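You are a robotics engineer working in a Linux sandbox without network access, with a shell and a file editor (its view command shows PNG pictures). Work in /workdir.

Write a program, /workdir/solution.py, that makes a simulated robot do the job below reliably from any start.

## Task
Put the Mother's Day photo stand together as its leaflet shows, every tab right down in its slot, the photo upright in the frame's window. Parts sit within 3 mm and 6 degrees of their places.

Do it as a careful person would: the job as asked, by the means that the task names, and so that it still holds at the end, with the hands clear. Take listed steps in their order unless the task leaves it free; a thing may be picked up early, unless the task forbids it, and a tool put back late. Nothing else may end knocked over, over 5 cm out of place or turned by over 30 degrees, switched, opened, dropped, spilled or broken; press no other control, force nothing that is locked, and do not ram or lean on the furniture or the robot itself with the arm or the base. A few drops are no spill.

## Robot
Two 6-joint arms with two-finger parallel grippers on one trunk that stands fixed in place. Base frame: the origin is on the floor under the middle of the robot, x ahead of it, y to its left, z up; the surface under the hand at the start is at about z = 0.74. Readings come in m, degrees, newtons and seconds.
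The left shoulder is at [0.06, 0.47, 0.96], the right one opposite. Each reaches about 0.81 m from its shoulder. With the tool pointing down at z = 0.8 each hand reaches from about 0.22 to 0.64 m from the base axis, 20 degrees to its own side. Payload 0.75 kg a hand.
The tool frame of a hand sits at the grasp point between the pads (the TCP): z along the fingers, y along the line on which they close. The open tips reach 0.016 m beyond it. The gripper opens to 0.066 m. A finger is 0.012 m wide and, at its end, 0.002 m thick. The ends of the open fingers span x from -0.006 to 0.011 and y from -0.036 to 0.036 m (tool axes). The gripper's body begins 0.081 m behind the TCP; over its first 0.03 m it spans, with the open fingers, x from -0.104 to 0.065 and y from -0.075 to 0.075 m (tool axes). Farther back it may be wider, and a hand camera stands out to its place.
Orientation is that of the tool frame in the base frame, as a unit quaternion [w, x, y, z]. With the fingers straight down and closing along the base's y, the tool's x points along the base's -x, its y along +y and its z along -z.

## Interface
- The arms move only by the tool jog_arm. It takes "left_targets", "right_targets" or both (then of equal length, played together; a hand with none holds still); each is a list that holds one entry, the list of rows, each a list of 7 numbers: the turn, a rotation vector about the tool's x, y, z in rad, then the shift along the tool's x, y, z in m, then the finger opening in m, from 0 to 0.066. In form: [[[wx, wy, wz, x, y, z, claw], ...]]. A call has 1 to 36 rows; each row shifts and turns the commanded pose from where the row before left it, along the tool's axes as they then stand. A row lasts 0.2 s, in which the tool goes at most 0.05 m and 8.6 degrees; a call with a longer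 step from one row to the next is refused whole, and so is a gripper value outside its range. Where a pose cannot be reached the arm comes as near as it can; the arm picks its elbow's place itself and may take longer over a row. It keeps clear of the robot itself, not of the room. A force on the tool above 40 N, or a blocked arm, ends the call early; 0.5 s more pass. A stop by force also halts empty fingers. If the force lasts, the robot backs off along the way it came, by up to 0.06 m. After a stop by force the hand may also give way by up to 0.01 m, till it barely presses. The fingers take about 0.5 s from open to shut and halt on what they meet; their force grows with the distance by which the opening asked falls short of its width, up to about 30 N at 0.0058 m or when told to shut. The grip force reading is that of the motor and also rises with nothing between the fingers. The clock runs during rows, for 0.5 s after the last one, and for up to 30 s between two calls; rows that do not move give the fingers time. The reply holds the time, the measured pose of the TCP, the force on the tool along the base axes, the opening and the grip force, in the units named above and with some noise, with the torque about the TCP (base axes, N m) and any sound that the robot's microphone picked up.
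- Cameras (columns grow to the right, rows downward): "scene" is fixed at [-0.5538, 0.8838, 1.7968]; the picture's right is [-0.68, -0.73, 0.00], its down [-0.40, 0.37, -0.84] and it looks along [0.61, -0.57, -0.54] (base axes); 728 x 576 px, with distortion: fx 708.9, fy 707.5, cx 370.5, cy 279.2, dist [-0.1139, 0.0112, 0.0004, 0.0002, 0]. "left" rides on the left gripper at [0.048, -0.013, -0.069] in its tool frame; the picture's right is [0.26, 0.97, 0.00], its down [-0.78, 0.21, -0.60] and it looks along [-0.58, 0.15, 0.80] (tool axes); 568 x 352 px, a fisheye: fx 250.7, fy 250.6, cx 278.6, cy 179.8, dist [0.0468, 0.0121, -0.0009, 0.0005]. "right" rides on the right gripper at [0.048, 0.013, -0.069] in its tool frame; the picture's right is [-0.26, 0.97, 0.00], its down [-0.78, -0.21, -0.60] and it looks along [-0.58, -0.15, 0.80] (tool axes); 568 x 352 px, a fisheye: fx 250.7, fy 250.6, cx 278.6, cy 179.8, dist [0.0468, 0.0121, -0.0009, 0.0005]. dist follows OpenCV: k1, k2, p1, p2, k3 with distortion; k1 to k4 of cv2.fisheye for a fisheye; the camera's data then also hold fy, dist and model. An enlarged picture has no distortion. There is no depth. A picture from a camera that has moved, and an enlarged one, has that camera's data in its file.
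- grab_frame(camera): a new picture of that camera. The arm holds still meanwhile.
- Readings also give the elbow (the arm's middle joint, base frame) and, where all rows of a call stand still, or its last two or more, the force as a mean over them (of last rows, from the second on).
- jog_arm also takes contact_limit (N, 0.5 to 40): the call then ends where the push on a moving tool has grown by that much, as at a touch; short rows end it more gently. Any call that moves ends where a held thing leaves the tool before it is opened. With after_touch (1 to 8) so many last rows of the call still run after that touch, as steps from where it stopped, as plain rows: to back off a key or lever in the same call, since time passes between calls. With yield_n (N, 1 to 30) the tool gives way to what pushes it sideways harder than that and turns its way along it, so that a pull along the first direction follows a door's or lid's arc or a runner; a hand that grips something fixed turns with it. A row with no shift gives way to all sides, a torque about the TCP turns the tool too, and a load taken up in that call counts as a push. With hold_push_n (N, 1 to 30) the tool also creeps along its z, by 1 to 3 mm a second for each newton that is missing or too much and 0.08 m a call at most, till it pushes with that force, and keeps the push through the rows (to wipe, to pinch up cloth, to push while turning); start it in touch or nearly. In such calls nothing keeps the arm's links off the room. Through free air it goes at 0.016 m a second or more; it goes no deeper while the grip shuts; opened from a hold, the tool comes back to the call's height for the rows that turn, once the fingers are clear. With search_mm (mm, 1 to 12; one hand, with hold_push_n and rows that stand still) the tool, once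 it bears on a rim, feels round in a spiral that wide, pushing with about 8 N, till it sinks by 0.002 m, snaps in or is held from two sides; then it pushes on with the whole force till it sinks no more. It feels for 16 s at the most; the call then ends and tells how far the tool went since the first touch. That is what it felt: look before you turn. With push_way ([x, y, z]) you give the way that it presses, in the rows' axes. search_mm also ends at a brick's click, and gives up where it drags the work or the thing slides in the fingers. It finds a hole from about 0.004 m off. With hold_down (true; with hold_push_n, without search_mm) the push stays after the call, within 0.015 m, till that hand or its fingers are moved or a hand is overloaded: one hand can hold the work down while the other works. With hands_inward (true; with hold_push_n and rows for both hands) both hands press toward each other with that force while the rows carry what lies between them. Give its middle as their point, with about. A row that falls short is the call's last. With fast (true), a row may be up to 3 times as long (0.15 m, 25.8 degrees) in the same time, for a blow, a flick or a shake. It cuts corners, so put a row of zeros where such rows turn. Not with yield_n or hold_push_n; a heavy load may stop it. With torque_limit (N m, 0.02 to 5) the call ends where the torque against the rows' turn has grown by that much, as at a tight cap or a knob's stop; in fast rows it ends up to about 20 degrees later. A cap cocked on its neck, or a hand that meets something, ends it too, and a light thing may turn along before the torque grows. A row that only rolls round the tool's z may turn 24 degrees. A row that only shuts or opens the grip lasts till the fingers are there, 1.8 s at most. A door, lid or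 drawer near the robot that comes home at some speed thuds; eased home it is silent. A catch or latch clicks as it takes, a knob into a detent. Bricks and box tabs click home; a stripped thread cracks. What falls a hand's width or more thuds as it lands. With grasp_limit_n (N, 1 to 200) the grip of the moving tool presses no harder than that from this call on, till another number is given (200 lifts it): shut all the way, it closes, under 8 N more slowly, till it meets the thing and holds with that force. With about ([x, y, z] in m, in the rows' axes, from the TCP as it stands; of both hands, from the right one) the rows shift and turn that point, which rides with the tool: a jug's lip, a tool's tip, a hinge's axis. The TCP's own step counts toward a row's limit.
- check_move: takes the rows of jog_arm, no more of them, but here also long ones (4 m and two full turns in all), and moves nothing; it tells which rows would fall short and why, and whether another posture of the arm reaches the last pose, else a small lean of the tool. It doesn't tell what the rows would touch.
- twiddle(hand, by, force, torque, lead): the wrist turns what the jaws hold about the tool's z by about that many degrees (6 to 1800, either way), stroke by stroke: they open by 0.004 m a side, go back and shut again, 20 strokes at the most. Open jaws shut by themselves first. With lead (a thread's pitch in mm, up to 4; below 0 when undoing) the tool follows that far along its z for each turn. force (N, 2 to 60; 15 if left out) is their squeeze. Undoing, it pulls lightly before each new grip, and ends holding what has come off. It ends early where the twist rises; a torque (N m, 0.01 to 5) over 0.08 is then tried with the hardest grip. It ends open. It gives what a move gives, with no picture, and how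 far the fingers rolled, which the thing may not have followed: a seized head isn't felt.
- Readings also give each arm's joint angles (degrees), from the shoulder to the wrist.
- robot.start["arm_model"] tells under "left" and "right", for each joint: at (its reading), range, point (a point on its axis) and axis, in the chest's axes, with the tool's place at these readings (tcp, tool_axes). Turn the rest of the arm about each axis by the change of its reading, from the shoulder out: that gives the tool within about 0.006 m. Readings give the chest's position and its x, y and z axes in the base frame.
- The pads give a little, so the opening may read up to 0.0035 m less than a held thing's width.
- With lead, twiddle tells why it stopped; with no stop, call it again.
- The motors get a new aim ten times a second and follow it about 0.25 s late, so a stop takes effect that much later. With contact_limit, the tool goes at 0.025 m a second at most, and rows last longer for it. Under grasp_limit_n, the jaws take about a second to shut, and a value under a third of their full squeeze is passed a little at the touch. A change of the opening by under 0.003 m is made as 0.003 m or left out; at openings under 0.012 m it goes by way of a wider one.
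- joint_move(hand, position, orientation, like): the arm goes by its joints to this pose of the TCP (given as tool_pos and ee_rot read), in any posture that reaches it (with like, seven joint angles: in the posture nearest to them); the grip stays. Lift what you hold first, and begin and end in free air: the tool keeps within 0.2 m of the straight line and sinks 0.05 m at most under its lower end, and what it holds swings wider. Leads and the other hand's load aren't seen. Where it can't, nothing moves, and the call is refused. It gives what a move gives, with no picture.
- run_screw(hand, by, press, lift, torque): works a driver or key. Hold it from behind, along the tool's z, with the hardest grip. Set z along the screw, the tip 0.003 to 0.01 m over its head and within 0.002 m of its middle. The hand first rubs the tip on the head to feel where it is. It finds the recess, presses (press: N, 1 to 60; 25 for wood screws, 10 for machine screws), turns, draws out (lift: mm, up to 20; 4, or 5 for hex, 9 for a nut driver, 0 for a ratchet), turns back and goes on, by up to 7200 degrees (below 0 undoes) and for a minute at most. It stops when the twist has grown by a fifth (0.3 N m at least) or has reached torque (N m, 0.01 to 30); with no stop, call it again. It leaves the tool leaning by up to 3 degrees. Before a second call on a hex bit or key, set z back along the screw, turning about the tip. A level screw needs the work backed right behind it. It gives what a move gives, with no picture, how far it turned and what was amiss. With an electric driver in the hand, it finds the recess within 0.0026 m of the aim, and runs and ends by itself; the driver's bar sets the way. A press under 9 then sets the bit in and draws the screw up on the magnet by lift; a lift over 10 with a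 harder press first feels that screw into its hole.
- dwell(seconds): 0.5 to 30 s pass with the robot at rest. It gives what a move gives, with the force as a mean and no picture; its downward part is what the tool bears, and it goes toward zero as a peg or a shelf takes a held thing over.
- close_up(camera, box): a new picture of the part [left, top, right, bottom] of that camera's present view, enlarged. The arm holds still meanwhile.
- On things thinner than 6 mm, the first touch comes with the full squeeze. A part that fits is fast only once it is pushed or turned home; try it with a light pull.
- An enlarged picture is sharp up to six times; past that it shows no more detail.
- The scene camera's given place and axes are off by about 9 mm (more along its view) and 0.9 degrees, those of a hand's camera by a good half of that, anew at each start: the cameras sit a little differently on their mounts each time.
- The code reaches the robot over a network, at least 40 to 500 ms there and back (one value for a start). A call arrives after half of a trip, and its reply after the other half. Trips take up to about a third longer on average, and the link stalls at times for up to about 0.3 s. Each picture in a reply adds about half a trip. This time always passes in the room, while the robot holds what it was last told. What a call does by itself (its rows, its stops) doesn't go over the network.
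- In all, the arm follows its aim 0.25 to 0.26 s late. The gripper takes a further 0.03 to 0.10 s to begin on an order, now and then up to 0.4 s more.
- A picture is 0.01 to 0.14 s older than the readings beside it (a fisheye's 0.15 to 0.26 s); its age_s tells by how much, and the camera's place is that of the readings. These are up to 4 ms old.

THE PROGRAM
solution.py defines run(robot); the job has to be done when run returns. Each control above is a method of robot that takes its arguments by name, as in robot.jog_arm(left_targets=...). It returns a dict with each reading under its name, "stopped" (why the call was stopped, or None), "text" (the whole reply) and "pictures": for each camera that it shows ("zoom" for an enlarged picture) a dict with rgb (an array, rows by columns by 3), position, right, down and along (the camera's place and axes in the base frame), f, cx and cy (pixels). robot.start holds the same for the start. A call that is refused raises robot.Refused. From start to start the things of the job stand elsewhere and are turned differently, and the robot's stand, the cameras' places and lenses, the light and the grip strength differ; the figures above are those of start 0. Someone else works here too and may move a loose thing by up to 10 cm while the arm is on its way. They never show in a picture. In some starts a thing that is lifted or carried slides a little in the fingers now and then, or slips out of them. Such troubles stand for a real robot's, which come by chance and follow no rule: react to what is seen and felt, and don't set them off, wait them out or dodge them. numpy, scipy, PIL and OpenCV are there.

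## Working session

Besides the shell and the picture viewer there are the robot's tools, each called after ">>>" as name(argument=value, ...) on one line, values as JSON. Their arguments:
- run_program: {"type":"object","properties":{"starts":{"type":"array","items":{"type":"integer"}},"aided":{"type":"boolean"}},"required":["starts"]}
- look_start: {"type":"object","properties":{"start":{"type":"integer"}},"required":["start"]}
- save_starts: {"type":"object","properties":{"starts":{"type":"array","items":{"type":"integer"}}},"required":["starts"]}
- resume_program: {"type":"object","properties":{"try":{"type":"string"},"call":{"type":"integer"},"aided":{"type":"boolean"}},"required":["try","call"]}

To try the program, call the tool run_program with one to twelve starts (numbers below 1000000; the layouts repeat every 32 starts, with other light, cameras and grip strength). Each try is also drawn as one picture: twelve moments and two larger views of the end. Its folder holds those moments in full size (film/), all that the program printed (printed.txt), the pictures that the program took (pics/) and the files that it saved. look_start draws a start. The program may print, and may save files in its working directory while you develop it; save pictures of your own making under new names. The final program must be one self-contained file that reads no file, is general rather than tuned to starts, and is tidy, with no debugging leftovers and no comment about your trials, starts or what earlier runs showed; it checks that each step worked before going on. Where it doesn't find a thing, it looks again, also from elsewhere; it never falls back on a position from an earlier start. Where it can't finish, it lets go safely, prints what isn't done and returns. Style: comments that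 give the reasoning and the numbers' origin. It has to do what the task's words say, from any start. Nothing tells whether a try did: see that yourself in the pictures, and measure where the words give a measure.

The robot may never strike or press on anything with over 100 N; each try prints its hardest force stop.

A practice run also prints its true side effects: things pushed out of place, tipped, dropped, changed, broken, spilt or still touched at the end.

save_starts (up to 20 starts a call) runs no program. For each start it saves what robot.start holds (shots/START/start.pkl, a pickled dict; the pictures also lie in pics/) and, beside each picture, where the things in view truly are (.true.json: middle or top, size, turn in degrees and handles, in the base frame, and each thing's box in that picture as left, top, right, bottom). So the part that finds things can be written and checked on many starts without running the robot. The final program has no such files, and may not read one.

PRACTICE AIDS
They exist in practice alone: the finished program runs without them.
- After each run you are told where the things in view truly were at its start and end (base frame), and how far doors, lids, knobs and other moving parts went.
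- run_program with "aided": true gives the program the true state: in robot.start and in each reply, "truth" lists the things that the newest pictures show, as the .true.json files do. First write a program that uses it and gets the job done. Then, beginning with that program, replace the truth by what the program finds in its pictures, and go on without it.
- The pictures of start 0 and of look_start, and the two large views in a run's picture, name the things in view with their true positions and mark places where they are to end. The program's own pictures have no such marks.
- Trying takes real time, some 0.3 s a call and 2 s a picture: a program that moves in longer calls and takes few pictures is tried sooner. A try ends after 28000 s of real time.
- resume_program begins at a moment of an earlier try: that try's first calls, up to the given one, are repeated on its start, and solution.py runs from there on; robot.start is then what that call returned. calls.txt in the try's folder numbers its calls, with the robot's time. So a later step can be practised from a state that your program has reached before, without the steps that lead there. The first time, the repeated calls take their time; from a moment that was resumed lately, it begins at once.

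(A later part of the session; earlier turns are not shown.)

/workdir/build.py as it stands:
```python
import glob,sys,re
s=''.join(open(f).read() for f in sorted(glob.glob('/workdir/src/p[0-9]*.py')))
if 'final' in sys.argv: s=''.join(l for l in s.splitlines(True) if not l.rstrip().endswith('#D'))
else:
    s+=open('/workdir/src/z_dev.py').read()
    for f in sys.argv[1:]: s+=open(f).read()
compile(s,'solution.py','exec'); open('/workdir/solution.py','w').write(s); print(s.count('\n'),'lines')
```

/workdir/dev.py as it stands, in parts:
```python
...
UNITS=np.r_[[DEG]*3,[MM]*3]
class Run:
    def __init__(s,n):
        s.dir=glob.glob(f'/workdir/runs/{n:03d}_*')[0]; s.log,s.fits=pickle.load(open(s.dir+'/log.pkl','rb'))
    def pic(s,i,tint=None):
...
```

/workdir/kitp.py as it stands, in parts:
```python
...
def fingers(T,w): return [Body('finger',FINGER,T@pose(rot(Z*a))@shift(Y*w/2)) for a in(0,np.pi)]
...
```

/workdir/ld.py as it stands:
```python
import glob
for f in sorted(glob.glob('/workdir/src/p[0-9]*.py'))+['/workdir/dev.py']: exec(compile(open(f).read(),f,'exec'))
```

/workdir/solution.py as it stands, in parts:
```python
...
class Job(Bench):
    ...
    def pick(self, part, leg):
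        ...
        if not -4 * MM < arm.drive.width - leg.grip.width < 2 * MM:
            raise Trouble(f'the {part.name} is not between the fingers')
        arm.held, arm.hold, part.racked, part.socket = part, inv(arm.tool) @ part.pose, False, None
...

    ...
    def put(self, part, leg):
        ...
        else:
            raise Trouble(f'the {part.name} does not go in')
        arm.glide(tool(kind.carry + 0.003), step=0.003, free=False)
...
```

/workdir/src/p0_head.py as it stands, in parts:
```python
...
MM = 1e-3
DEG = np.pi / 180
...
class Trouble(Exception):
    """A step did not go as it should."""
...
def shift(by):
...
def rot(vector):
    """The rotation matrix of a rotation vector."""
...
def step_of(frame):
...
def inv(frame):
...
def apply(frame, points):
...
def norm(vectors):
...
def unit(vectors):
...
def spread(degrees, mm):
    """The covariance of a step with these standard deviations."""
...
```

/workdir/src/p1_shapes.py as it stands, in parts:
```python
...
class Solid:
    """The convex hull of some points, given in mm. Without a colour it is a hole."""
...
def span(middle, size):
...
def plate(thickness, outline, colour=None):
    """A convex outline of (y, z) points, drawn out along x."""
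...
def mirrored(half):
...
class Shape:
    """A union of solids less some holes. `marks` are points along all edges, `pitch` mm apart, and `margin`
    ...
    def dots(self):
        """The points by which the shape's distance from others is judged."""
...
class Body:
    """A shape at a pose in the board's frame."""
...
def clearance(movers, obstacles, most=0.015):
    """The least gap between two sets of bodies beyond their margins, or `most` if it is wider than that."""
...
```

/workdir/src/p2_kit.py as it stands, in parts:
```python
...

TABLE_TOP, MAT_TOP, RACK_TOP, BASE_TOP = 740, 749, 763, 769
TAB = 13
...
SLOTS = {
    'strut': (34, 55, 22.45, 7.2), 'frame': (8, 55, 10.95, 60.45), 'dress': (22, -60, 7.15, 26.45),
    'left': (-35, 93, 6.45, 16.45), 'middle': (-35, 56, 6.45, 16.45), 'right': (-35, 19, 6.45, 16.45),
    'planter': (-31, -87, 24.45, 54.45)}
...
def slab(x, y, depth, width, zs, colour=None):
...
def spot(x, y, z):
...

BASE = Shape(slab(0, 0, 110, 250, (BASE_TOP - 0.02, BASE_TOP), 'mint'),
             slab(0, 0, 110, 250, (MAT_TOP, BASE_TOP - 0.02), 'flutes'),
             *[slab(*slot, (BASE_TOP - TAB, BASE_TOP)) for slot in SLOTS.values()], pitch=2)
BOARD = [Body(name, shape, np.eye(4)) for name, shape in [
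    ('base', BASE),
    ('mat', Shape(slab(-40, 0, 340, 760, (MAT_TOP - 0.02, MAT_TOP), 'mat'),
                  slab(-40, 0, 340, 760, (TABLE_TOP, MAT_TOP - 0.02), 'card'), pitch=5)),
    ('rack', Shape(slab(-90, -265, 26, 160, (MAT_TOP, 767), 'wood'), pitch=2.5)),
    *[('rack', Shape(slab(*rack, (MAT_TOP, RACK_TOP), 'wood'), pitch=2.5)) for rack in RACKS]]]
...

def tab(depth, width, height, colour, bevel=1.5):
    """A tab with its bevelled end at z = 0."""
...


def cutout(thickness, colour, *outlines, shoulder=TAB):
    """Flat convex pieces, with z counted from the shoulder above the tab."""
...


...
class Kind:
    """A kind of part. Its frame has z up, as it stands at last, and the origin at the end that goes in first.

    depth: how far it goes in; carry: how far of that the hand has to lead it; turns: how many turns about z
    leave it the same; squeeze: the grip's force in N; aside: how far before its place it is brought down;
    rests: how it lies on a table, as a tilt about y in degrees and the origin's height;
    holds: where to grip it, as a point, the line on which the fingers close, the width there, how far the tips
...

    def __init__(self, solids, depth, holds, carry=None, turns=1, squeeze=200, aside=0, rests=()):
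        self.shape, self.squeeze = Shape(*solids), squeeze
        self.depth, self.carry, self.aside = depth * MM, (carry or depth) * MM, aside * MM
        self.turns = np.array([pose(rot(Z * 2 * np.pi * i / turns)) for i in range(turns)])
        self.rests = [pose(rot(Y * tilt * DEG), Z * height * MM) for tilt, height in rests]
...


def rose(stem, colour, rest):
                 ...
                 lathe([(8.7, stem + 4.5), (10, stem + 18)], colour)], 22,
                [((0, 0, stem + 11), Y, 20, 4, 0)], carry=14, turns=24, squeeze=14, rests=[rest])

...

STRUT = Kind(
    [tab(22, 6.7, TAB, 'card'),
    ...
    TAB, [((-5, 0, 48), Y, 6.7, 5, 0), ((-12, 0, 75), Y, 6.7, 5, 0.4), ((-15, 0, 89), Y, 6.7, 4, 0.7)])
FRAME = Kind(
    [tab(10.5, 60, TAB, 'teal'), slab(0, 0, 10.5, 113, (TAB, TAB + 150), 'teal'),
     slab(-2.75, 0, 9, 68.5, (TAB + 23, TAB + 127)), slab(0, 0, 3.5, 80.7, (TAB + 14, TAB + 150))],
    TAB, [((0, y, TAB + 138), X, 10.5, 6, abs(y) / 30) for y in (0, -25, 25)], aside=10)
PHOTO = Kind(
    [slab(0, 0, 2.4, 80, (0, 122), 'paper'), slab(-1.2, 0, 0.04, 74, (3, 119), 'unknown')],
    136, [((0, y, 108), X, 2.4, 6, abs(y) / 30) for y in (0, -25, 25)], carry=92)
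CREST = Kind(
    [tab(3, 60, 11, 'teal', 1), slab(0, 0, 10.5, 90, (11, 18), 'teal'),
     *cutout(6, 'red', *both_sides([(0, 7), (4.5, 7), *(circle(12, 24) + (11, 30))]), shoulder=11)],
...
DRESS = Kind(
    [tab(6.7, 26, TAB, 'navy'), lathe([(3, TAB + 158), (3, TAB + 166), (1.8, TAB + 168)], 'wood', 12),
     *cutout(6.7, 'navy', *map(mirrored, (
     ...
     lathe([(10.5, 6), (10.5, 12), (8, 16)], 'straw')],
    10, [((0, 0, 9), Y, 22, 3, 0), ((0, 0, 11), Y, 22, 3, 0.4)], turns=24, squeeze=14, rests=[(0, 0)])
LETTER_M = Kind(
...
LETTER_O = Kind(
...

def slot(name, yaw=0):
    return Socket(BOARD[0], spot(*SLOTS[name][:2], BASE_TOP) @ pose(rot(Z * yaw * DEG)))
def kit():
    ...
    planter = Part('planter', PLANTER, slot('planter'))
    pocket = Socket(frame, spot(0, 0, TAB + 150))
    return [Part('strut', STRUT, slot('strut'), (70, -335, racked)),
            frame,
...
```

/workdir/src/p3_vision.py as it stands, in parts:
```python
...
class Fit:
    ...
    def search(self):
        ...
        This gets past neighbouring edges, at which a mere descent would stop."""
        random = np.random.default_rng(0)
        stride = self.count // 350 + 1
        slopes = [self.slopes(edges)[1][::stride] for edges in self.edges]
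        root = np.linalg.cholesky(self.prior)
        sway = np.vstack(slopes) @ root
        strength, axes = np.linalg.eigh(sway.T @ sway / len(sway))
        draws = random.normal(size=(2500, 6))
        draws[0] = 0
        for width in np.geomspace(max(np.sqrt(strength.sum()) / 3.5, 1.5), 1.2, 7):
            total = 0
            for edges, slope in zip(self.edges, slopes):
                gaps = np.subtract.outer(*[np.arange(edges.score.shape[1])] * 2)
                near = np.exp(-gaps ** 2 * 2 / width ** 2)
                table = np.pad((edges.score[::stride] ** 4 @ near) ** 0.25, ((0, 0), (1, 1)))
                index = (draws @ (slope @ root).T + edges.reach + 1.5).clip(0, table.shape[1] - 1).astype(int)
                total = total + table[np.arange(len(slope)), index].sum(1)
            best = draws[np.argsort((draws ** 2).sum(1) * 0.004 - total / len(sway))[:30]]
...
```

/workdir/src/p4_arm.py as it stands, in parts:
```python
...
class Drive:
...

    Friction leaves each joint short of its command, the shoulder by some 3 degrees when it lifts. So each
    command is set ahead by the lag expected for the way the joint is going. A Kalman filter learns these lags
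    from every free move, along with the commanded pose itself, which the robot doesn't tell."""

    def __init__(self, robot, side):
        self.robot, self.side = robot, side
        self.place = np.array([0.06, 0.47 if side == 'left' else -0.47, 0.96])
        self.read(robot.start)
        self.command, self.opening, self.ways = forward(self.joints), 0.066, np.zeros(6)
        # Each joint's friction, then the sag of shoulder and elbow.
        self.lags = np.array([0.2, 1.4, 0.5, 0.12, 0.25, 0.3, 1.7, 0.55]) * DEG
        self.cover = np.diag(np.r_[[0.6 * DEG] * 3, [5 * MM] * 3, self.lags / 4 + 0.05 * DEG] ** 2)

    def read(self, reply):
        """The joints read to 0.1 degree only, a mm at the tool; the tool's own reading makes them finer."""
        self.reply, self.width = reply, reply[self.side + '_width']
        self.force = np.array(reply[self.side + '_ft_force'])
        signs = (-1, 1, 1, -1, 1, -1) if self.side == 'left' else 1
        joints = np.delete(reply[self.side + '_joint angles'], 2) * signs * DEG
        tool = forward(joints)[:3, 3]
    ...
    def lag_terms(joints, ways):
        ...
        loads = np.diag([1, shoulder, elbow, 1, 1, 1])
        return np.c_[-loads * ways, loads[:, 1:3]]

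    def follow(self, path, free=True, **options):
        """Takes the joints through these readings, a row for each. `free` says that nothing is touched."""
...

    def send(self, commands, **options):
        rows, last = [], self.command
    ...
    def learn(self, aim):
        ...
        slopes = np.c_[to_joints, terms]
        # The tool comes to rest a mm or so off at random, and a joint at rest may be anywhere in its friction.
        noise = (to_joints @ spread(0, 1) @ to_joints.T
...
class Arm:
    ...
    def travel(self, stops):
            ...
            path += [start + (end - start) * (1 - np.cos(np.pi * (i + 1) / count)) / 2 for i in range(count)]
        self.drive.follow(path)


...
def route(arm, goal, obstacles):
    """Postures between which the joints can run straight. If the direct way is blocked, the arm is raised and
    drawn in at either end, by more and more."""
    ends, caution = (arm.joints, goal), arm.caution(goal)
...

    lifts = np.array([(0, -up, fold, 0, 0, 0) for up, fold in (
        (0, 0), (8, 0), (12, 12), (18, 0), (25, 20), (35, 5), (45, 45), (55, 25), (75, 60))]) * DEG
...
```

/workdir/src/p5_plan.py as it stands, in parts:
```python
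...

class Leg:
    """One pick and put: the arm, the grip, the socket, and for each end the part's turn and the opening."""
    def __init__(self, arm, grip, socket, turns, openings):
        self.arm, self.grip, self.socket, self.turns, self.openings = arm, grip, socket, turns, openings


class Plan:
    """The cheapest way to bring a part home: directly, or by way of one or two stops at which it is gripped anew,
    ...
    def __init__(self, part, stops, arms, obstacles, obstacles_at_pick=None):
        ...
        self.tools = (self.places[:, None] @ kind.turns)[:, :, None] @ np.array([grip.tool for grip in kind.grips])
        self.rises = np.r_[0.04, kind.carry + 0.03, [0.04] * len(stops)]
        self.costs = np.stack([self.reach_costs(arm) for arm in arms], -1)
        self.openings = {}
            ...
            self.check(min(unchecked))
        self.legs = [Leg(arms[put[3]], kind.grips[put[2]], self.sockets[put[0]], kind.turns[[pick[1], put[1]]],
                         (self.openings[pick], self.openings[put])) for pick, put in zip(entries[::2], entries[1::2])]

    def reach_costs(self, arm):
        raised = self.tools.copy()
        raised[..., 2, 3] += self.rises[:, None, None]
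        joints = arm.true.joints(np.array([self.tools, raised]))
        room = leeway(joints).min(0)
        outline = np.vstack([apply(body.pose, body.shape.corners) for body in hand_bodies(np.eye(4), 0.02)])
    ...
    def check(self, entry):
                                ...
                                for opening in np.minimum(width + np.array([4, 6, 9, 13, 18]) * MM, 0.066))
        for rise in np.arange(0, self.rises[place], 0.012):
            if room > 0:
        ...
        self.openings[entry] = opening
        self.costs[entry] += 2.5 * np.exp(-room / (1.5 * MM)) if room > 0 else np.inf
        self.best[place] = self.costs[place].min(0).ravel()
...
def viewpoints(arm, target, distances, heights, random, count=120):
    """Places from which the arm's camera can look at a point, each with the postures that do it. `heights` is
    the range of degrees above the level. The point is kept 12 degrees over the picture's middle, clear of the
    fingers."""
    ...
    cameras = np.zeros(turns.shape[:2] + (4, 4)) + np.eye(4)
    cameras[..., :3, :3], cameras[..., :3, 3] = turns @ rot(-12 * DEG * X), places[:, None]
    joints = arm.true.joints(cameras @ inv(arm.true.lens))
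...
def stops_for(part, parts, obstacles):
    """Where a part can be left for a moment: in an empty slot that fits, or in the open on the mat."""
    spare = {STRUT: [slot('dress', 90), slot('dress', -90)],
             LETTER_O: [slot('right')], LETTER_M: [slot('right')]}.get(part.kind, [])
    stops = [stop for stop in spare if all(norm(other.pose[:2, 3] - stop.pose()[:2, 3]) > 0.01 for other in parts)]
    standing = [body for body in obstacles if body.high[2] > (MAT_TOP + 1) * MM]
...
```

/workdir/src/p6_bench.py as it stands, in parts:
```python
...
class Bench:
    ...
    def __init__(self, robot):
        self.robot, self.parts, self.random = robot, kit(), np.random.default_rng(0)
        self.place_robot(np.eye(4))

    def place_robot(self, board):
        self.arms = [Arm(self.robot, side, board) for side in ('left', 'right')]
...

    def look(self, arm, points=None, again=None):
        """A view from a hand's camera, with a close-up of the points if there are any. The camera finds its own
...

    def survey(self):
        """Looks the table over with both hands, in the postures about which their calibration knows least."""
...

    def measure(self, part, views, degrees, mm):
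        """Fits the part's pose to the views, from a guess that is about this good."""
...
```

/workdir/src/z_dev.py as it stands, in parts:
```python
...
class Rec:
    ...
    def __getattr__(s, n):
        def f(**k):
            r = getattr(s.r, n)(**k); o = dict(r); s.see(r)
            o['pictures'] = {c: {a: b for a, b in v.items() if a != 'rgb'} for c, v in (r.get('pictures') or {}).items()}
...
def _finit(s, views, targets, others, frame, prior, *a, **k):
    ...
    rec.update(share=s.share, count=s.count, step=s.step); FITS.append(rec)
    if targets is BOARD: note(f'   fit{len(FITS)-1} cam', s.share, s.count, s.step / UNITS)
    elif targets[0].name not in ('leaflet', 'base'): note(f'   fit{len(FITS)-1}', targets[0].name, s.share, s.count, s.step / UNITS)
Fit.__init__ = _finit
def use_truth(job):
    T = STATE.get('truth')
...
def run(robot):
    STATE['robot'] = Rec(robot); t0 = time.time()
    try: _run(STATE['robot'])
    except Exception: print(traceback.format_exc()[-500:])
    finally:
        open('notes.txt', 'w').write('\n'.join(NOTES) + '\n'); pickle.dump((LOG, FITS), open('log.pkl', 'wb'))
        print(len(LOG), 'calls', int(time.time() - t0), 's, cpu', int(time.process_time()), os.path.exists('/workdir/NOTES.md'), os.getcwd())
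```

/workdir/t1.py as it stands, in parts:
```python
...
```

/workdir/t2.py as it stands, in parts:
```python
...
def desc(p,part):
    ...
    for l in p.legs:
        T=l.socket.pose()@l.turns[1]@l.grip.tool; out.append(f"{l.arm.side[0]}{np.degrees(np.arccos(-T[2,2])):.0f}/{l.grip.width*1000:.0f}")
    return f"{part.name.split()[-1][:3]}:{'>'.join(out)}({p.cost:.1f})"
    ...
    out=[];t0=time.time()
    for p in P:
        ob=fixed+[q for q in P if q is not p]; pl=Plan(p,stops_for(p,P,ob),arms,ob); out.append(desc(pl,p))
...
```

```bash
cd /workdir && cat > ed.py <<'E'
def sub(fn,*pairs):
    fn=fn if '.' in fn else __import__('glob').glob(f'/workdir/src/{fn}*.py')[0]; s=open(fn).read()
    for a,b in zip(pairs[::2],pairs[1::2]):
        if isinstance(a,tuple):
            i=s.index(a[0]); j=s.index(a[1],i+1) if a[1] else len(s); s=s[:i]+b+s[j:]
        else:
            assert a in s,(fn,a); s=s.replace(a,b)
    open(fn,'w').write(s)
E
python3 - <<'E'
from ed import sub
sub('p2',
("BASE = Shape(","    ('mat'"),"BOARD = [Body(name, shape, np.eye(4)) for name, shape in [\n",
("def tab(","def cutout"),'''def tab(thickness, width, height, colour):
    """A tab with its end at z = 0. Its corners are cut off by 1.5 mm, but nothing leads it in across its thickness."""
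    return plate(thickness, mirrored([(width / 2 - 1.5, 0), (width / 2, 1.5), (width / 2, height)]), colour)


''',
"    depth: how far it goes in; carry: how far of that the hand has to lead it; turns: how many turns about z\n    leave it the same; squeeze: the grip's force in N; aside: how far before its place it is brought down;\n",
"    depth: how far it goes in; carry: how far of that the hand has to lead it; play: how far off along x and y it\n    still goes in; turns: how many turns about z leave it the same; squeeze: the grip's force in N;\n    aside: how far before its place it is brought down;\n",
"holds, carry=None, turns=1, squeeze=200, aside=0, rests=()):\n        self.shape, self.squeeze = Shape(*solids), squeeze",
"holds, carry=None, play=(0.25, 1.7), turns=1, squeeze=200, aside=0, rests=()):\n        self.shape, self.squeeze, self.play = Shape(*solids), squeeze, np.array(play) * MM",
"carry=14, turns=24","carry=14, play=(1, 1), turns=24",
"0.4)], turns=24","0.4)], play=(1, 1), turns=24",
("STRUT = Kind(","FRAME = Kind"),'''BASE = Kind(
    [slab(0, 0, 110, 250, (19.98, 20), 'mint'), slab(0, 0, 110, 250, (0, 19.98), 'flutes'),
     *[slab(*slot, (20 - TAB, 20)) for slot in SLOTS.values()]], 0, [])
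STRUT = Kind(
    [Solid([(x, y, z) for y in span(0, 6.7) for x, z in outline], 'card') for outline in (
        mirrored([(9.5, 0), (11, 1.5), (11, TAB)]), [(-20, TAB), (18, TAB), (18, 19), (-12, 98), (-20, 98)])],
    TAB, [((-5, 0, 48), Y, 6.7, 5, 0), ((-12, 0, 75), Y, 6.7, 5, 0.4), ((-15, 0, 89), Y, 6.7, 4, 0.7)],
    play=(1.7, 0.25))
''',
"[slab(0, 0, 2.4, 80, (0, 122), 'paper'), slab(-1.2, 0, 0.04, 74, (3, 119), 'unknown')]","[tab(2.4, 80, 122, 'paper'), slab(-1.2, 0, 0.04, 73.2, (5, 117), 'unknown')]",
"carry=92)","carry=92, play=(0.55, 1.8))",
"tab(3, 60, 11, 'teal', 1)","tab(3.05, 80, 11, 'card')",
("def slot(name","    pocket ="),'''def slot(base, name, yaw=0):
    return Socket(base, spot(*SLOTS[name][:2], 20) @ pose(rot(Z * yaw * DEG)))


def kit():
    """The parts in the leaflet's order. Those that come in a rack stand there as they will in the stand."""
    racked = RACK_TOP - TAB
    base = Part('base', BASE, None, (0, 0, MAT_TOP))
    frame = Part('frame', FRAME, slot('frame'), (85, 265, racked))
    dress = Part('dress form', DRESS, slot('dress'), (85, -235, racked))
    planter = Part('planter', PLANTER, slot('planter'))
''',
"    return [Part('strut'","    return [base,\n            Part('strut'","slot('","slot(base, '",
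"TABLE_TOP, MAT_TOP, RACK_TOP, BASE_TOP = 740, 749, 763, 769","TABLE_TOP, MAT_TOP, RACK_TOP = 740, 749, 763")
sub('p4',
("    Friction leaves each joint","    def read("),'''    Friction leaves each joint short of its command, the shoulder by some 3 degrees when it lifts. So each
    command is set ahead by the lag expected for the way the joint is going. A Kalman filter learns these lags
    from every slow, free move, along with the commanded pose itself, which the robot doesn't tell."""

    def __init__(self, robot, side):
        self.robot, self.side = robot, side
        self.place = np.array([0.06, 0.47 if side == 'left' else -0.47, 0.96])
        self.read(robot.start)
        self.command, self.opening, self.ways = forward(self.joints), 0.066, np.zeros(6)
        # Each joint's friction, the sag of shoulder and elbow, and what the present posture adds to both.
        self.lags = np.r_[0.28, 1.35, 0.55, 0.15, 0.22, 0.2, 1.7, 0.45, np.zeros(12)] * DEG
        self.cover = np.diag(np.r_[[0.6 * DEG] * 3, [5 * MM] * 3, self.lags / 5 + 0.03 * DEG] ** 2)
        self.forget_posture()

    def forget_posture(self):
        self.lags[8:] = self.cover[14:] = self.cover[:, 14:] = 0
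        self.cover[14:, 14:] = np.diag(np.tile([0.08, 0.2, 0.2, 0.1, 0.1, 0.15], 2) * DEG) ** 2

''',
"return np.c_[-loads * ways, loads[:, 1:3]]","return np.c_[-loads * ways, loads[:, 1:3], -np.diag(ways), np.eye(6)]",
("    def follow(","    def send("),'''    def follow(self, path, learn=True):
        """Takes the joints through these readings, a row for each."""
        aims, last = [], self.joints
        for joints in path:
            self.ways = (self.ways + (joints - last) / (0.04 * DEG)).clip(-1, 1)  # a hair's breadth turns nothing
            aims.append(joints - self.lag_terms(joints, self.ways) @ self.lags)
            last = joints
        self.send([forward(aim) for aim in aims + aims[-1:]])
        if learn:
            self.learn(aims[-1])

''',
("        # The tool comes to rest","        gain ="),'''        noise = to_joints @ spread(0, 0.7) @ to_joints.T + np.eye(6) * (0.1 * DEG) ** 2  # it never lands twice alike
        self.cover[:6, :6] += spread(0.01, 0.15)
''',
"        self.drive.follow(path)\n","        self.drive.forget_posture()\n        self.drive.follow(path, learn=False)\n",
"drawn in at either end, by more and more.","drawn in at either end, by more and more, and at last by steps at random.",
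("    lifts = np.array(",None),'''    random = np.random.default_rng(0)
    lifts = [(0, -up, fold, 0, 0, 0) for up, fold in ((8, 0), (12, 12), (18, 0), (25, 20), (35, 5), (45, 45), (60, 35))]
    steps = np.r_[lifts, random.normal((0, -8, 6, 0, 0, 0), (12, 10, 14, 25, 20, 25), (150, 6))
                  * random.uniform(0.2, 1.5, (150, 1))] * DEG
    ways = [[ends[0]]], [[goal]]
    if clear(*ends):
        return list(ends)
    for (index, step), side in itertools.product(enumerate(steps), ways):
        way = side[random.integers(len(side)) if index >= len(lifts) else 0]
        joints = (way[-1] + step).clip(LOWEST, HIGHEST)
        if clear(way[-1], joints):
            side.append(way + [joints])
            if clear(ways[0][-1][-1], ways[1][-1][-1]):
                return ways[0][-1] + ways[1][-1][::-1]
    return None
''')
sub('p5',
("class Leg:","class Plan"),'''class Station:
    """One end of a pick and put: the part's turn there, the fingers' opening, and the shift that takes the open
    hand clear of everything."""

    def __init__(self, turn, opening, away):
        self.turn, self.opening, self.away = turn, opening, away


class Leg:
    """One pick and put."""

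    def __init__(self, arm, grip, socket, start, end):
        self.arm, self.grip, self.socket, self.start, self.end = arm, grip, socket, start, end


''',
"        self.rises = np.r_[0.04, kind.carry + 0.03, [0.04] * len(stops)]\n","",
("        self.legs = [","    def reach_costs"),'''        self.legs = [Leg(arms[put[3]], kind.grips[put[2]], self.sockets[put[0]], self.stations[pick], self.stations[put])
                     for pick, put in zip(entries[::2], entries[1::2])]

''',
("        raised = self.tools.copy()","        room = leeway"),"        joints = arm.true.joints(np.array([self.tools, shift(Z * self.kind.rise) @ self.tools]))\n",
("        for rise in np.arange(0, self.rises","        self.costs[entry] +="),'''
        def gap(by, most, bodies):
            joints = self.arms[arm].true.joints(shift(by) @ tool)
            return clearance(self.arms[arm].bodies(joints, opening), bodies, most) if leeway(joints) > 0 else -1

        for rise in np.arange(0, self.kind.rise, 0.012):
            room = gap(Z * rise, room, obstacles) if room > 0 else room
        for away in np.outer(np.arange(0.012, 0.16, 0.012), unit(Z - tool[:3, 2])):
            free = gap(away, 0.012, part + obstacles) if room > 0 else room
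            room = min(room, free)
            if room <= 0 or (free >= 0.012 and norm(away) > 0.04):
                break
        self.stations[entry] = Station(self.kind.turns[turn], opening, away)
''',"self.openings","self.stations",
"kept 12 degrees","kept 24 degrees","rot(-12 * DEG * X)","rot(-24 * DEG * X)",
("    spare = {","    stops = ["),'''    spare = {STRUT: [('dress', 90), ('dress', -90)], LETTER_O: [('right', 0)], LETTER_M: [('right', 0)]}
    spare = [slot(parts[0], *place) for place in spare.get(part.kind, [])]
''')
sub('p2',"        self.turns = np.array(","        self.rise = self.carry + 0.025  # how far it goes straight up or down at its places\n        self.turns = np.array(")
sub('p6',
"        self.place_robot(np.eye(4))\n\n","        self.base = self.parts[0]\n        self.place_robot(np.eye(4))\n\n",
("    def look(","    def survey("),'''    def look(self, arm, points=None):
        """A view from a hand's camera, with a close-up of the points if there are any. The camera finds its own
        pose from the board's edges, and the arm's calibration learns from that."""
        wide = Picture(self.robot.grab_frame(camera=arm.side)['pictures'][arm.side])
        view = View([wide], arm.true.camera(arm.joints), self.robot_parts(arm))
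        view.balance(self.things())
        # The base slides when parts are put in, so it is a landmark only for the first, uncertain looks.
        for landmarks in [BOARD + [self.base]] * (len(arm.true.sights) < 4) + [BOARD]:
            fit = self.find_camera(view, landmarks, 2 * arm.true.doubt(arm.joints))
            if fit:
                arm.true.learn(arm.joints, view.pose, fit.info)
                break
        view.robot_parts = self.robot_parts(arm)
        if points is not None:
            view.pictures += self.close_up(arm, view, points).pictures
        return view

    def close_up(self, arm, view, points):
        """A new, enlarged view of the points, from where the arm has taken a wide one."""
        wide, pictures = view.pictures[0], []
        box = wide.box_round(apply(inv(view.pose), points))
        if box:
            pictures = [Picture(self.robot.close_up(camera=arm.side, box=box)['pictures']['zoom'])]
            pictures[0].tint = wide.tint
        return View(pictures, view.pose, self.robot_parts(arm))

    def robot_parts(self, arm):
        """What the arm's camera may see of the robot."""
        return arm.bodies()[:4] + self.other(arm).bodies()

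    def scenery(self):
        return self.things() + [arm.held for arm in self.arms if arm.held]

    def find_camera(self, view, landmarks, doubt):
        fit = Fit([view], landmarks, self.scenery(), view.pose, doubt, rules=True)
        if fit.share < 0.55:
            return None
        view.pose = inv(fit.moved) @ view.pose
        return fit

''',
("    def measure(",None),'''    def move(self, part, by):
        """Notes that a part has moved, and with it all that sits in it."""
        part.put(by @ part.pose)
        for guest in self.parts:
            if guest.socket and guest.socket.host is part:
                self.move(guest, by)

    def measure(self, part, views, doubt, about=(0, 0, 0)):
        """Fits the part's pose to the views, from a guess with this doubt about this point of it. Tells whether
        the part was seen there."""
        if len(part.kind.turns) > 2:  # a round part's spin doesn't show
            doubt[2, 2] = 1e-8
        fit = Fit(views, [part], self.scenery(), part.pose @ shift(about), doubt, spacing=5)
        if fit.share > 0.5:
            self.move(part, fit.moved)
        return fit.share > 0.5

    def watch(self, arm, part, socket, more):
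        """Brings the arm's camera to where it sees most of the part's lower end and of the socket: across the
        other hand's line of sight, and along the way in which the part has the most play."""
        holder, mouth = self.other(arm), socket.pose()
        target, own = socket.pose(-0.01)[:3, 3], holder.true.camera(holder.joints)[:3, 3]
        end = part.shape.dots[part.shape.dots[:, 2] < 0.012]
        end = end[::len(end) // 20 + 1]
        points, bodies, rated = (apply(part.pose, end), apply(mouth, end * (1, 1, 0))), self.scenery() + holder.bodies(), []
        for place, postures in viewpoints(arm, target, (0.13, 0.36), (8, 50), self.random, 200):
            line = unit(place - target)
            shown = np.mean([np.sqrt(in_sight(place, some, bodies).mean()) for some in points])
            blind = norm((line @ mouth[:3, :2]) / part.kind.play) * part.kind.play.min()
            merit = 3 * shown + 0.7 * norm(np.cross(unit(own - target), line)) - blind ** 2 - 2 * norm(place - target)
            rated += [(merit - 0.3 * sweep(joints, arm.joints), joints) for joints in postures]
        self.go(arm, [joints for _, joints in sorted(rated, key=lambda pair: -pair[0])], more)
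''')
sub('z_dev',"r = getattr(s.r, n)(**k); o = dict(r); s.see(r)","t0 = time.time(); r = getattr(s.r, n)(**k); o = dict(r); s.see(r); o['wall'] = time.time() - t0",
"if targets is BOARD: note","if targets[0] is BOARD[0]: note","not in ('leaflet', 'base')","!= 'leaflet'",
"STATE['robot'] = Rec(robot); t0","pickle.dump(robot.start, open('start.pkl', 'wb')); STATE['robot'] = Rec(robot); t0",
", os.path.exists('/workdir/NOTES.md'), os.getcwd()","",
"print(traceback.format_exc()[-500:])","note(traceback.format_exc()); print(traceback.format_exc()[-120:])",
"(LOG, FITS)","(LOG, FITS, MOVES)",
"def use_truth","""MOVES = []
_fo = Drive.follow
def _follow(s, path, learn=True):
    q0 = s.joints; _fo(s, path, learn); MOVES.append(dict(call=len(LOG), side=s.side, learn=learn, q0=q0, path=np.array(path), q=s.joints, ways=s.ways, lags=s.lags.copy()))
Drive.follow = _follow
def use_truth""")
sub('dev.py',"s.log,s.fits=pickle","s.log,s.fits,s.moves=pickle")
E
cat > src/p7_job.py <<'E'


# ---------------------------------------------------------------- the job

class Carry:
    """Does one leg of a plan."""

    def __init__(self, bench, part, leg):
        self.bench, self.part, self.leg = bench, part, leg
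        self.arm, self.watcher, self.socket, self.kind = leg.arm, bench.other(leg.arm), leg.socket, part.kind
        self.turn = leg.end.turn @ inv(leg.start.turn)
        self.view = None  # the watcher's

    def pick(self):
        bench, part, arm, start, grip = self.bench, self.part, self.arm, self.leg.start, self.leg.grip
        bench.park(self.watcher)
        arm.drive.set_fingers(start.opening)
        bench.go_to(arm, shift(start.away) @ part.pose @ start.turn @ grip.tool)
        bench.measure(part, [bench.look(arm)], spread(1, 0.3 if part.racked else 1.5))
        tool = part.pose @ start.turn @ grip.tool
        for share in (0.7, 0.4, 0):
            arm.glide(shift(start.away * share) @ tool)
            note('pick', share, step_of(inv(shift(start.away * share) @ tool) @ arm.tool) / UNITS)  #D
        arm.drive.set_fingers(0, self.kind.squeeze)
        note('shut', arm.drive.width / MM, grip.width / MM, step_of(inv(tool) @ arm.tool) / UNITS)  #D
        if not -4 * MM < arm.drive.width - grip.width < 2 * MM:
            raise Trouble(f'the {part.name} is not between the fingers')
        arm.held, arm.hold, part.racked, part.socket = part, inv(arm.tool) @ part.pose, False, None
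        arm.glide(shift(Z * self.kind.rise) @ arm.tool, step=0.004)
        note('lifted', arm.drive.width / MM, (arm.tool - tool)[:3, 3] / MM)  #D

    def aim(self, sunk, aside=0.0):
        """The tool's pose that has the part so deep in the socket."""
        return shift(-X * aside) @ self.socket.pose(sunk) @ self.turn @ inv(self.arm.hold)

    def miss(self):
        """The part's turn and shift from where it is about to go in."""
        if self.arm.held:
            self.part.put(self.arm.tool @ self.arm.hold)
        return step_of(inv(self.socket.pose() @ self.turn) @ self.part.pose)

    def sight(self):
        """Measures the part and what it goes into, with both hands' cameras."""
        bench, part, arm, host = self.bench, self.part, self.arm, self.socket.host
        self.miss()
        points = np.r_[apply(part.pose, part.shape.corners.clip(None, (1, 1, 0.05))),
                       self.socket.pose()[:3, 3] + np.r_[np.eye(3), -np.eye(3)] * 0.025]
        side = bench.close_up(self.watcher, self.view, points) if self.view else bench.look(self.watcher, points)
        self.view, views = self.view or side, [side, bench.look(arm)]
        bench.measure(bench.base, views, level_spread(1.5, 3))
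        for view in views:
            bench.find_camera(view, BOARD + [bench.base], spread(0.1, 0.5))
        if host not in (None, bench.base):
            bench.measure(host, views, spread(1, 0.6))
        seen = bench.measure(part, views, spread(3, 2), self.kind.middle)
        if arm.held:
            arm.hold = inv(arm.tool) @ part.pose
        note('seen', seen, self.miss() / UNITS)  #D
        return seen

    def peck(self):
        arm = self.arm
        arm.glide(self.aim(-0.005), step=0.002)
        near = self.miss()  #D
        arm.glide(self.aim(0.005), step=0.0015, learn=False)
        note('near', near[3:] / MM, 'peck', self.miss() / UNITS, arm.drive.force)  #D
        if self.miss()[5] < -1.8 * MM:
            return True
        arm.glide(self.aim(-0.011), step=0.004)
        return False

    def put(self):
        bench, part, arm, socket, kind = self.bench, self.part, self.arm, self.socket, self.kind
        bench.go_to(arm, self.aim(-0.025, 2 * kind.aside))
        arm.glide(self.aim(-0.012, kind.aside / 2), step=0.004)
        note('hover', self.miss() / UNITS)  #D
        self.miss()
        ahead = [body for tool in (shift(self.leg.end.away) @ self.aim(kind.carry), self.aim(kind.carry))
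                 for body in arm.bodies(arm.reach(tool))]
        bench.watch(self.watcher, part, socket, ahead)
        for _ in range(6):
            self.sight()
            if any(self.peck() for _ in range(3)):
                break
        else:
            raise Trouble(f'the {part.name} does not go in')
        arm.glide(self.aim(kind.carry + 0.004), step=0.003, learn=False)
        note('sunk', self.miss() / UNITS, arm.drive.force)  #D
        self.sight()
        arm.drive.set_fingers(self.leg.end.opening)
        arm.held, part.socket = None, socket
        arm.glide(shift(self.leg.end.away) @ arm.tool, step=0.004)
        part.put(socket.pose(kind.depth) @ self.turn)
        self.sight()


class Job(Bench):

    def mount(self, part):
        obstacles = self.things(part)
        plan = Plan(part, stops_for(part, self.parts, obstacles), self.arms, obstacles)
        note('PLAN', part.name, plan.cost, [(leg.arm.side, leg.grip.width, leg.grip.tool[:3, 2]) for leg in plan.legs])  #D
        for leg in plan.legs:
            carry = Carry(self, part, leg)
            carry.pick()
            carry.put()


def run(robot):
    job = Job(robot)
    job.find_room()
    job.survey()
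    use_truth(job)  #D
    for part in job.parts[1:]:
        checkpoint(job)  #D
        job.mount(part)
E
sed -i 's/l.turns\[1\]/l.end.turn/; s/for p in P:$/for p in P[1:]:/' t2.py; OMP_NUM_THREADS=1 python3 t2.py 0 1 2 7 8 12; python3 build.py
```

```text
0 [502.  -6.] str:r60/7(2.4) fra:l45/10(0.5) pho:l45/2(0.4) cre:l45/6(0.4) for:r45/7(0.6) hat:r30/22(0.6) O:r45/30(1.4) M:r23/32>l23/32(7.1) M:r23/32(1.8) pla:r23/24(0.4) ros:r30/20>l68/20(5.3) ros:r75/20(0.8) ros:r38/20(0.6) 2s
1 [502.  -6.] str:r60/7(2.4) fra:l45/10(0.5) pho:l45/2(0.4) cre:l45/6(0.4) for:r45/7(0.6) hat:l52/22(1.0) O:r45/30(1.3) M:r23/32>l23/32(7.1) M:r23/32(1.8) pla:r45/24(0.4) ros:r45/20(0.5) ros:r60/20(0.7) ros:r38/20(0.9) 1s
2 [502.  -6.] str:r60/7(2.4) fra:l45/10(0.5) pho:l45/2(0.4) cre:l45/6(0.4) for:r45/7(0.6) hat:r30/22(0.5) O:r45/30(1.3) M:r23/32>l23/32(7.1) M:r23/32(1.8) pla:r52/24(1.3) ros:(inf) ros:r68/20(1.8) ros:l45/20(1.0) 1s
7 [452. -56.] str:r23/7(0.8) fra:l38/10(0.4) pho:l45/2(0.3) cre:l38/6(0.3) for:r45/7(0.4) hat:r15/22(0.3) O:r23/30(0.8) M:r23/32(1.8) M:r23/32(1.3) pla:r30/24(0.4) ros:r60/20(1.4) ros:r75/20(1.9) ros:r60/20(0.8) 2s
8 [502.  -6.] str:r60/7(2.4) fra:l45/10(0.5) pho:l45/2(0.4) cre:l45/6(0.4) for:r45/7(0.6) hat:r30/22(0.5) O:r45/30(1.4) M:r23/32>l23/32(7.1) M:r23/32(1.8) pla:r23/24(0.4) ros:l82/20(1.1) ros:r30/20(0.5) ros:(inf) 1s
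12 [552. -56.] str:r60/7(1.6) fra:l68/10(1.6) pho:l68/2(1.4) cre:l68/6(0.9) for:r45/7(1.1) hat:r30/22(0.5) O:r45/30(1.2) M:r52/32(3.7) M:r23/32(1.6) pla:r52/54(2.0) ros:r52/20(0.8) ros:r60/20(0.6) ros:r98/20(6.6) 2s
1612 lines
```

```bash
cd /workdir && export OMP_NUM_THREADS=1; N=6 W="left short rose" PL="0 1" python3 t2.py 2; N=6 W="tall rose" PL="0" python3 t2.py 8; python3 t1.py | grep -E '^(2|8) '
```

```text
place 0
  r g29 w20 z[-0.05  0.75 -0.66] x[ 0.05 -0.66 -0.75] c0.1 -3.5 finger/mat
  r g18 w20 z[-0.05  0.65 -0.75] x[-0.05  0.75  0.66] c0.1 -3.4 finger/mat
  r g30 w20 z[-0.05  0.65 -0.75] x[ 0.05 -0.75 -0.66] c0.1 -3.4 finger/mat
  r g28 w20 z[-0.06  0.83 -0.56] x[ 0.04 -0.56 -0.83] c0.2 -4.6 palm/mat
  r g17 w20 z[-0.04  0.55 -0.83] x[-0.06  0.83  0.55] c0.2 -3.0 finger/mat
  r g31 w20 z[-0.04  0.55 -0.83] x[ 0.06 -0.83 -0.55] c0.2 -3.0 finger/mat
place 1
  r g21 w20 z[ 0.27  0.27 -0.92] x[-0.65 -0.65 -0.38] c0.1 -7.5 palm/hat
  r g21 w20 z[ 0.33  0.19 -0.92] x[-0.8  -0.46 -0.38] c0.1 -6.8 palm/hat
  r g21 w20 z[ 0.19  0.33 -0.92] x[-0.46 -0.8  -0.38] c0.1 -3.7 palm/hat
  r g27 w20 z[ 0.37  0.1  -0.92] x[0.89 0.24 0.38] c0.1 2.6 finger/part
  r g27 w20 z[ 0.1   0.37 -0.92] x[0.24 0.89 0.38] c0.1 -6.0 palm/hat
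  r g28 w20 z[ 0.48  0.13 -0.87] x[0.84 0.22 0.5 ] c0.1 2.6 finger/part
2 [502.  -6.] str:r60/7(2.4) fra:l45/10(0.5) pho:l45/2(0.4) cre:l45/6(0.4) for:r45/7(0.6) hat:r30/22(0.5) O:r45/30(1.3) M:r23/32>l23/32(7.1) M:r23/32(1.8) pla:r52/24(1.3) ros:(inf) ros:r68/20(1.8) ros:l45/20(1.0) 1s
place 0
  r g29 w20 z[ 0.71 -0.38 -0.59] x[-0.53  0.28 -0.8 ] c0.1 -7.4 finger/rack
  r g30 w20 z[ 0.64 -0.34 -0.69] x[-0.61  0.33 -0.72] c0.1 -7.1 finger/rack
  r g17 w20 z[ 0.55 -0.29 -0.78] x[ 0.69 -0.37  0.62] c0.2 -12.6 palm/rack
  r g31 w20 z[ 0.55 -0.29 -0.78] x[-0.69  0.37 -0.62] c0.2 -7.3 finger/rack
  r g32 w20 z[ 0.45 -0.24 -0.86] x[-0.76  0.4  -0.52] c0.2 -7.3 finger/rack
  r g16 w20 z[ 0.45 -0.24 -0.86] x[ 0.76 -0.4   0.52] c0.2 -7.3 finger/rack
8 [502.  -6.] str:r60/7(2.4) fra:l45/10(0.5) pho:l45/2(0.4) cre:l45/6(0.4) for:r45/7(0.6) hat:r30/22(0.5) O:r45/30(1.4) M:r23/32>l23/32(7.1) M:r23/32(1.8) pla:r23/24(0.4) ros:l82/20(1.1) ros:r30/20(0.5) ros:(inf) 1s
2 [('littl', -104, -164, 757, 166, 0), ('match', -138, 198, 763, -125, 0), ('short', -225, -29, 749, 4, 86), ('short', 80, -368, 758, -82, 86), ('tall ', -107, -65, 755, 171, 83)]
8 [('littl', -97, -35, 757, -177, 0), ('match', -187, -113, 763, 161, 0), ('short', -150, 56, 758, 113, 86), ('short', -123, -350, 758, -146, 86), ('tall ', 79, -385, 751, -118, 91)]
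```

```bash
cd /workdir && export OMP_NUM_THREADS=1; python3 - <<'E'
from ed import sub
sub('p5',"        for away in np.outer(np.arange(0.012, 0.16, 0.012), unit(Z - tool[:3, 2])):",
"""        # The open hand leaves half upward and half backward, in the plane between its fingers.
        for away in np.outer(np.arange(0.012, 0.16, 0.012), unit(Z - tool[:3, 1] * tool[2, 1] - tool[:3, 2])):""")
sub('p2',"[((0, 0, stem + 11), Y, 20, 4, 0)], carry=14, play","[((0, 0, stem + 11), Y, 20, 4, 0), ((0, 0, stem - 9), Y, 4, 3, 2)],\n                carry=14, play")
E
python3 t2.py | grep -E 'inf' ; python3 build.py
```

```text
4 [502.  -6.] str:r60/7(2.4) fra:l45/10(0.5) pho:l45/2(0.4) cre:l45/6(0.4) for:r45/7(0.6) hat:l52/22(1.0) O:r45/30(1.4) M:r23/32>l23/32(7.1) M:r23/32(1.8) pla:r30/24(1.4) ros:(inf) ros:(inf) ros:r68/20(1.0) 1s
5 [502.  -6.] str:r60/7(2.4) fra:l45/10(0.5) pho:l45/2(0.4) cre:l45/6(0.4) for:r45/7(0.6) hat:l52/22(1.0) O:r45/30(1.3) M:r23/32>l23/32(7.1) M:r23/32(1.8) pla:r45/24(0.6) ros:(inf) ros:r23/20>r60/20(5.0) ros:r68/20(0.7) 2s
8 [502.  -6.] str:r60/7(2.4) fra:l45/10(0.5) pho:l45/2(0.4) cre:l45/6(0.4) for:r45/7(0.6) hat:r30/22(0.5) O:r45/30(1.4) M:r23/32>l23/32(7.1) M:r23/32(1.8) pla:r23/24(0.4) ros:l82/20(1.1) ros:r30/20(0.5) ros:(inf) 2s
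9 [552.  -6.] str:(inf) fra:l60/10(1.2) pho:l68/2(0.8) cre:l52/6(0.7) for:r52/7(1.5) hat:r38/22(0.7) O:r52/30>l45/30(4.6) M:r45/32>l30/32(8.8) M:r45/32(2.6) pla:r30/24(0.5) ros:r8/4>r68/20(5.6) ros:r30/20(0.5) ros:r82/20(1.6) 2s
10 [402.  -6.] str:r45/7(0.7) fra:l23/10(0.2) pho:l23/2(0.2) cre:l23/6(0.2) for:r45/7(0.4) hat:r15/22(0.2) O:r38/30(0.7) M:r38/32(2.7) M:r23/32(1.3) pla:(inf) ros:r68/20(3.3) ros:r68/20(0.7) ros:r45/20(0.6) 2s
11 [502.  -6.] str:r60/7(2.4) fra:l45/10(0.5) pho:l45/2(0.4) cre:l45/6(0.4) for:r45/7(0.6) hat:r38/22(0.8) O:r45/30(1.3) M:r23/32>l23/32(7.1) M:r23/32(1.8) pla:r23/24(0.4) ros:l52/20(0.7) ros:(inf) ros:r82/20(3.0) 1s
15 [502.  -6.] str:r60/7(2.4) fra:l45/10(0.5) pho:l45/2(0.4) cre:l45/6(0.4) for:r45/7(0.6) hat:r30/22(0.6) O:r45/30(1.3) M:r23/32>l23/32(7.1) M:r23/32(1.8) pla:r23/24(0.5) ros:r38/20(0.6) ros:r38/20(0.3) ros:(inf) 2s
16 [552.  -6.] str:(inf) fra:l60/10(1.2) pho:l68/2(0.8) cre:l52/6(0.7) for:r52/7(1.5) hat:r38/22(0.7) O:r45/30>l45/30(4.9) M:r45/32>l30/32(8.8) M:r38/32(2.7) pla:r45/24(0.4) ros:r23/4>l60/20(6.3) ros:r90/20(1.3) ros:r45/20(0.6) 2s
18 [502.  -6.] str:r60/7(2.4) fra:l45/10(0.5) pho:l45/2(0.4) cre:l45/6(0.4) for:r45/7(0.6) hat:l45/22(1.4) O:r45/30(1.4) M:r23/32>l23/32(7.1) M:r23/32(1.8) pla:r23/24(0.5) ros:l90/20(2.9) ros:(inf) ros:r60/20(0.7) 2s
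21 [502.  -6.] str:r60/7(2.4) fra:l45/10(0.5) pho:l45/2(0.4) cre:l45/6(0.4) for:r45/7(0.6) hat:(inf) O:r45/30(1.4) M:r23/32>l23/32(7.1) M:r23/32(1.8) pla:r30/24(0.3) ros:r75/20(2.0) ros:r52/20(0.5) ros:r75/20(0.6) 2s
23 [502.  -6.] str:r60/7(2.4) fra:l45/10(0.5) pho:l45/2(0.4) cre:l45/6(0.4) for:r45/7(0.6) hat:r30/22(0.6) O:r45/30(1.4) M:r23/32>l23/32(7.1) M:r23/32(1.8) pla:r30/24(0.3) ros:r8/4>r38/20(8.1) ros:(inf) ros:r15/20>r30/20(3.3) 3s
29 [502.  -6.] str:r60/7(2.4) fra:l45/10(0.5) pho:l45/2(0.4) cre:l45/6(0.4) for:r45/7(0.6) hat:(inf) O:r45/30(1.3) M:r23/32>l23/32(7.1) M:r23/32(1.8) pla:l15/24>r45/24(2.0) ros:r75/20(2.0) ros:r52/20(0.9) ros:(inf) 2s
31 [502.  -6.] str:r60/7(2.4) fra:l45/10(0.5) pho:l45/2(0.4) cre:l45/6(0.4) for:r45/7(0.6) hat:(inf) O:r45/30(1.4) M:r23/32>l23/32(7.1) M:r23/32(1.8) pla:r23/24(0.5) ros:r60/20(0.7) ros:l0/20>r38/20(4.9) ros:r90/20(3.3) 2s
1614 lines
```

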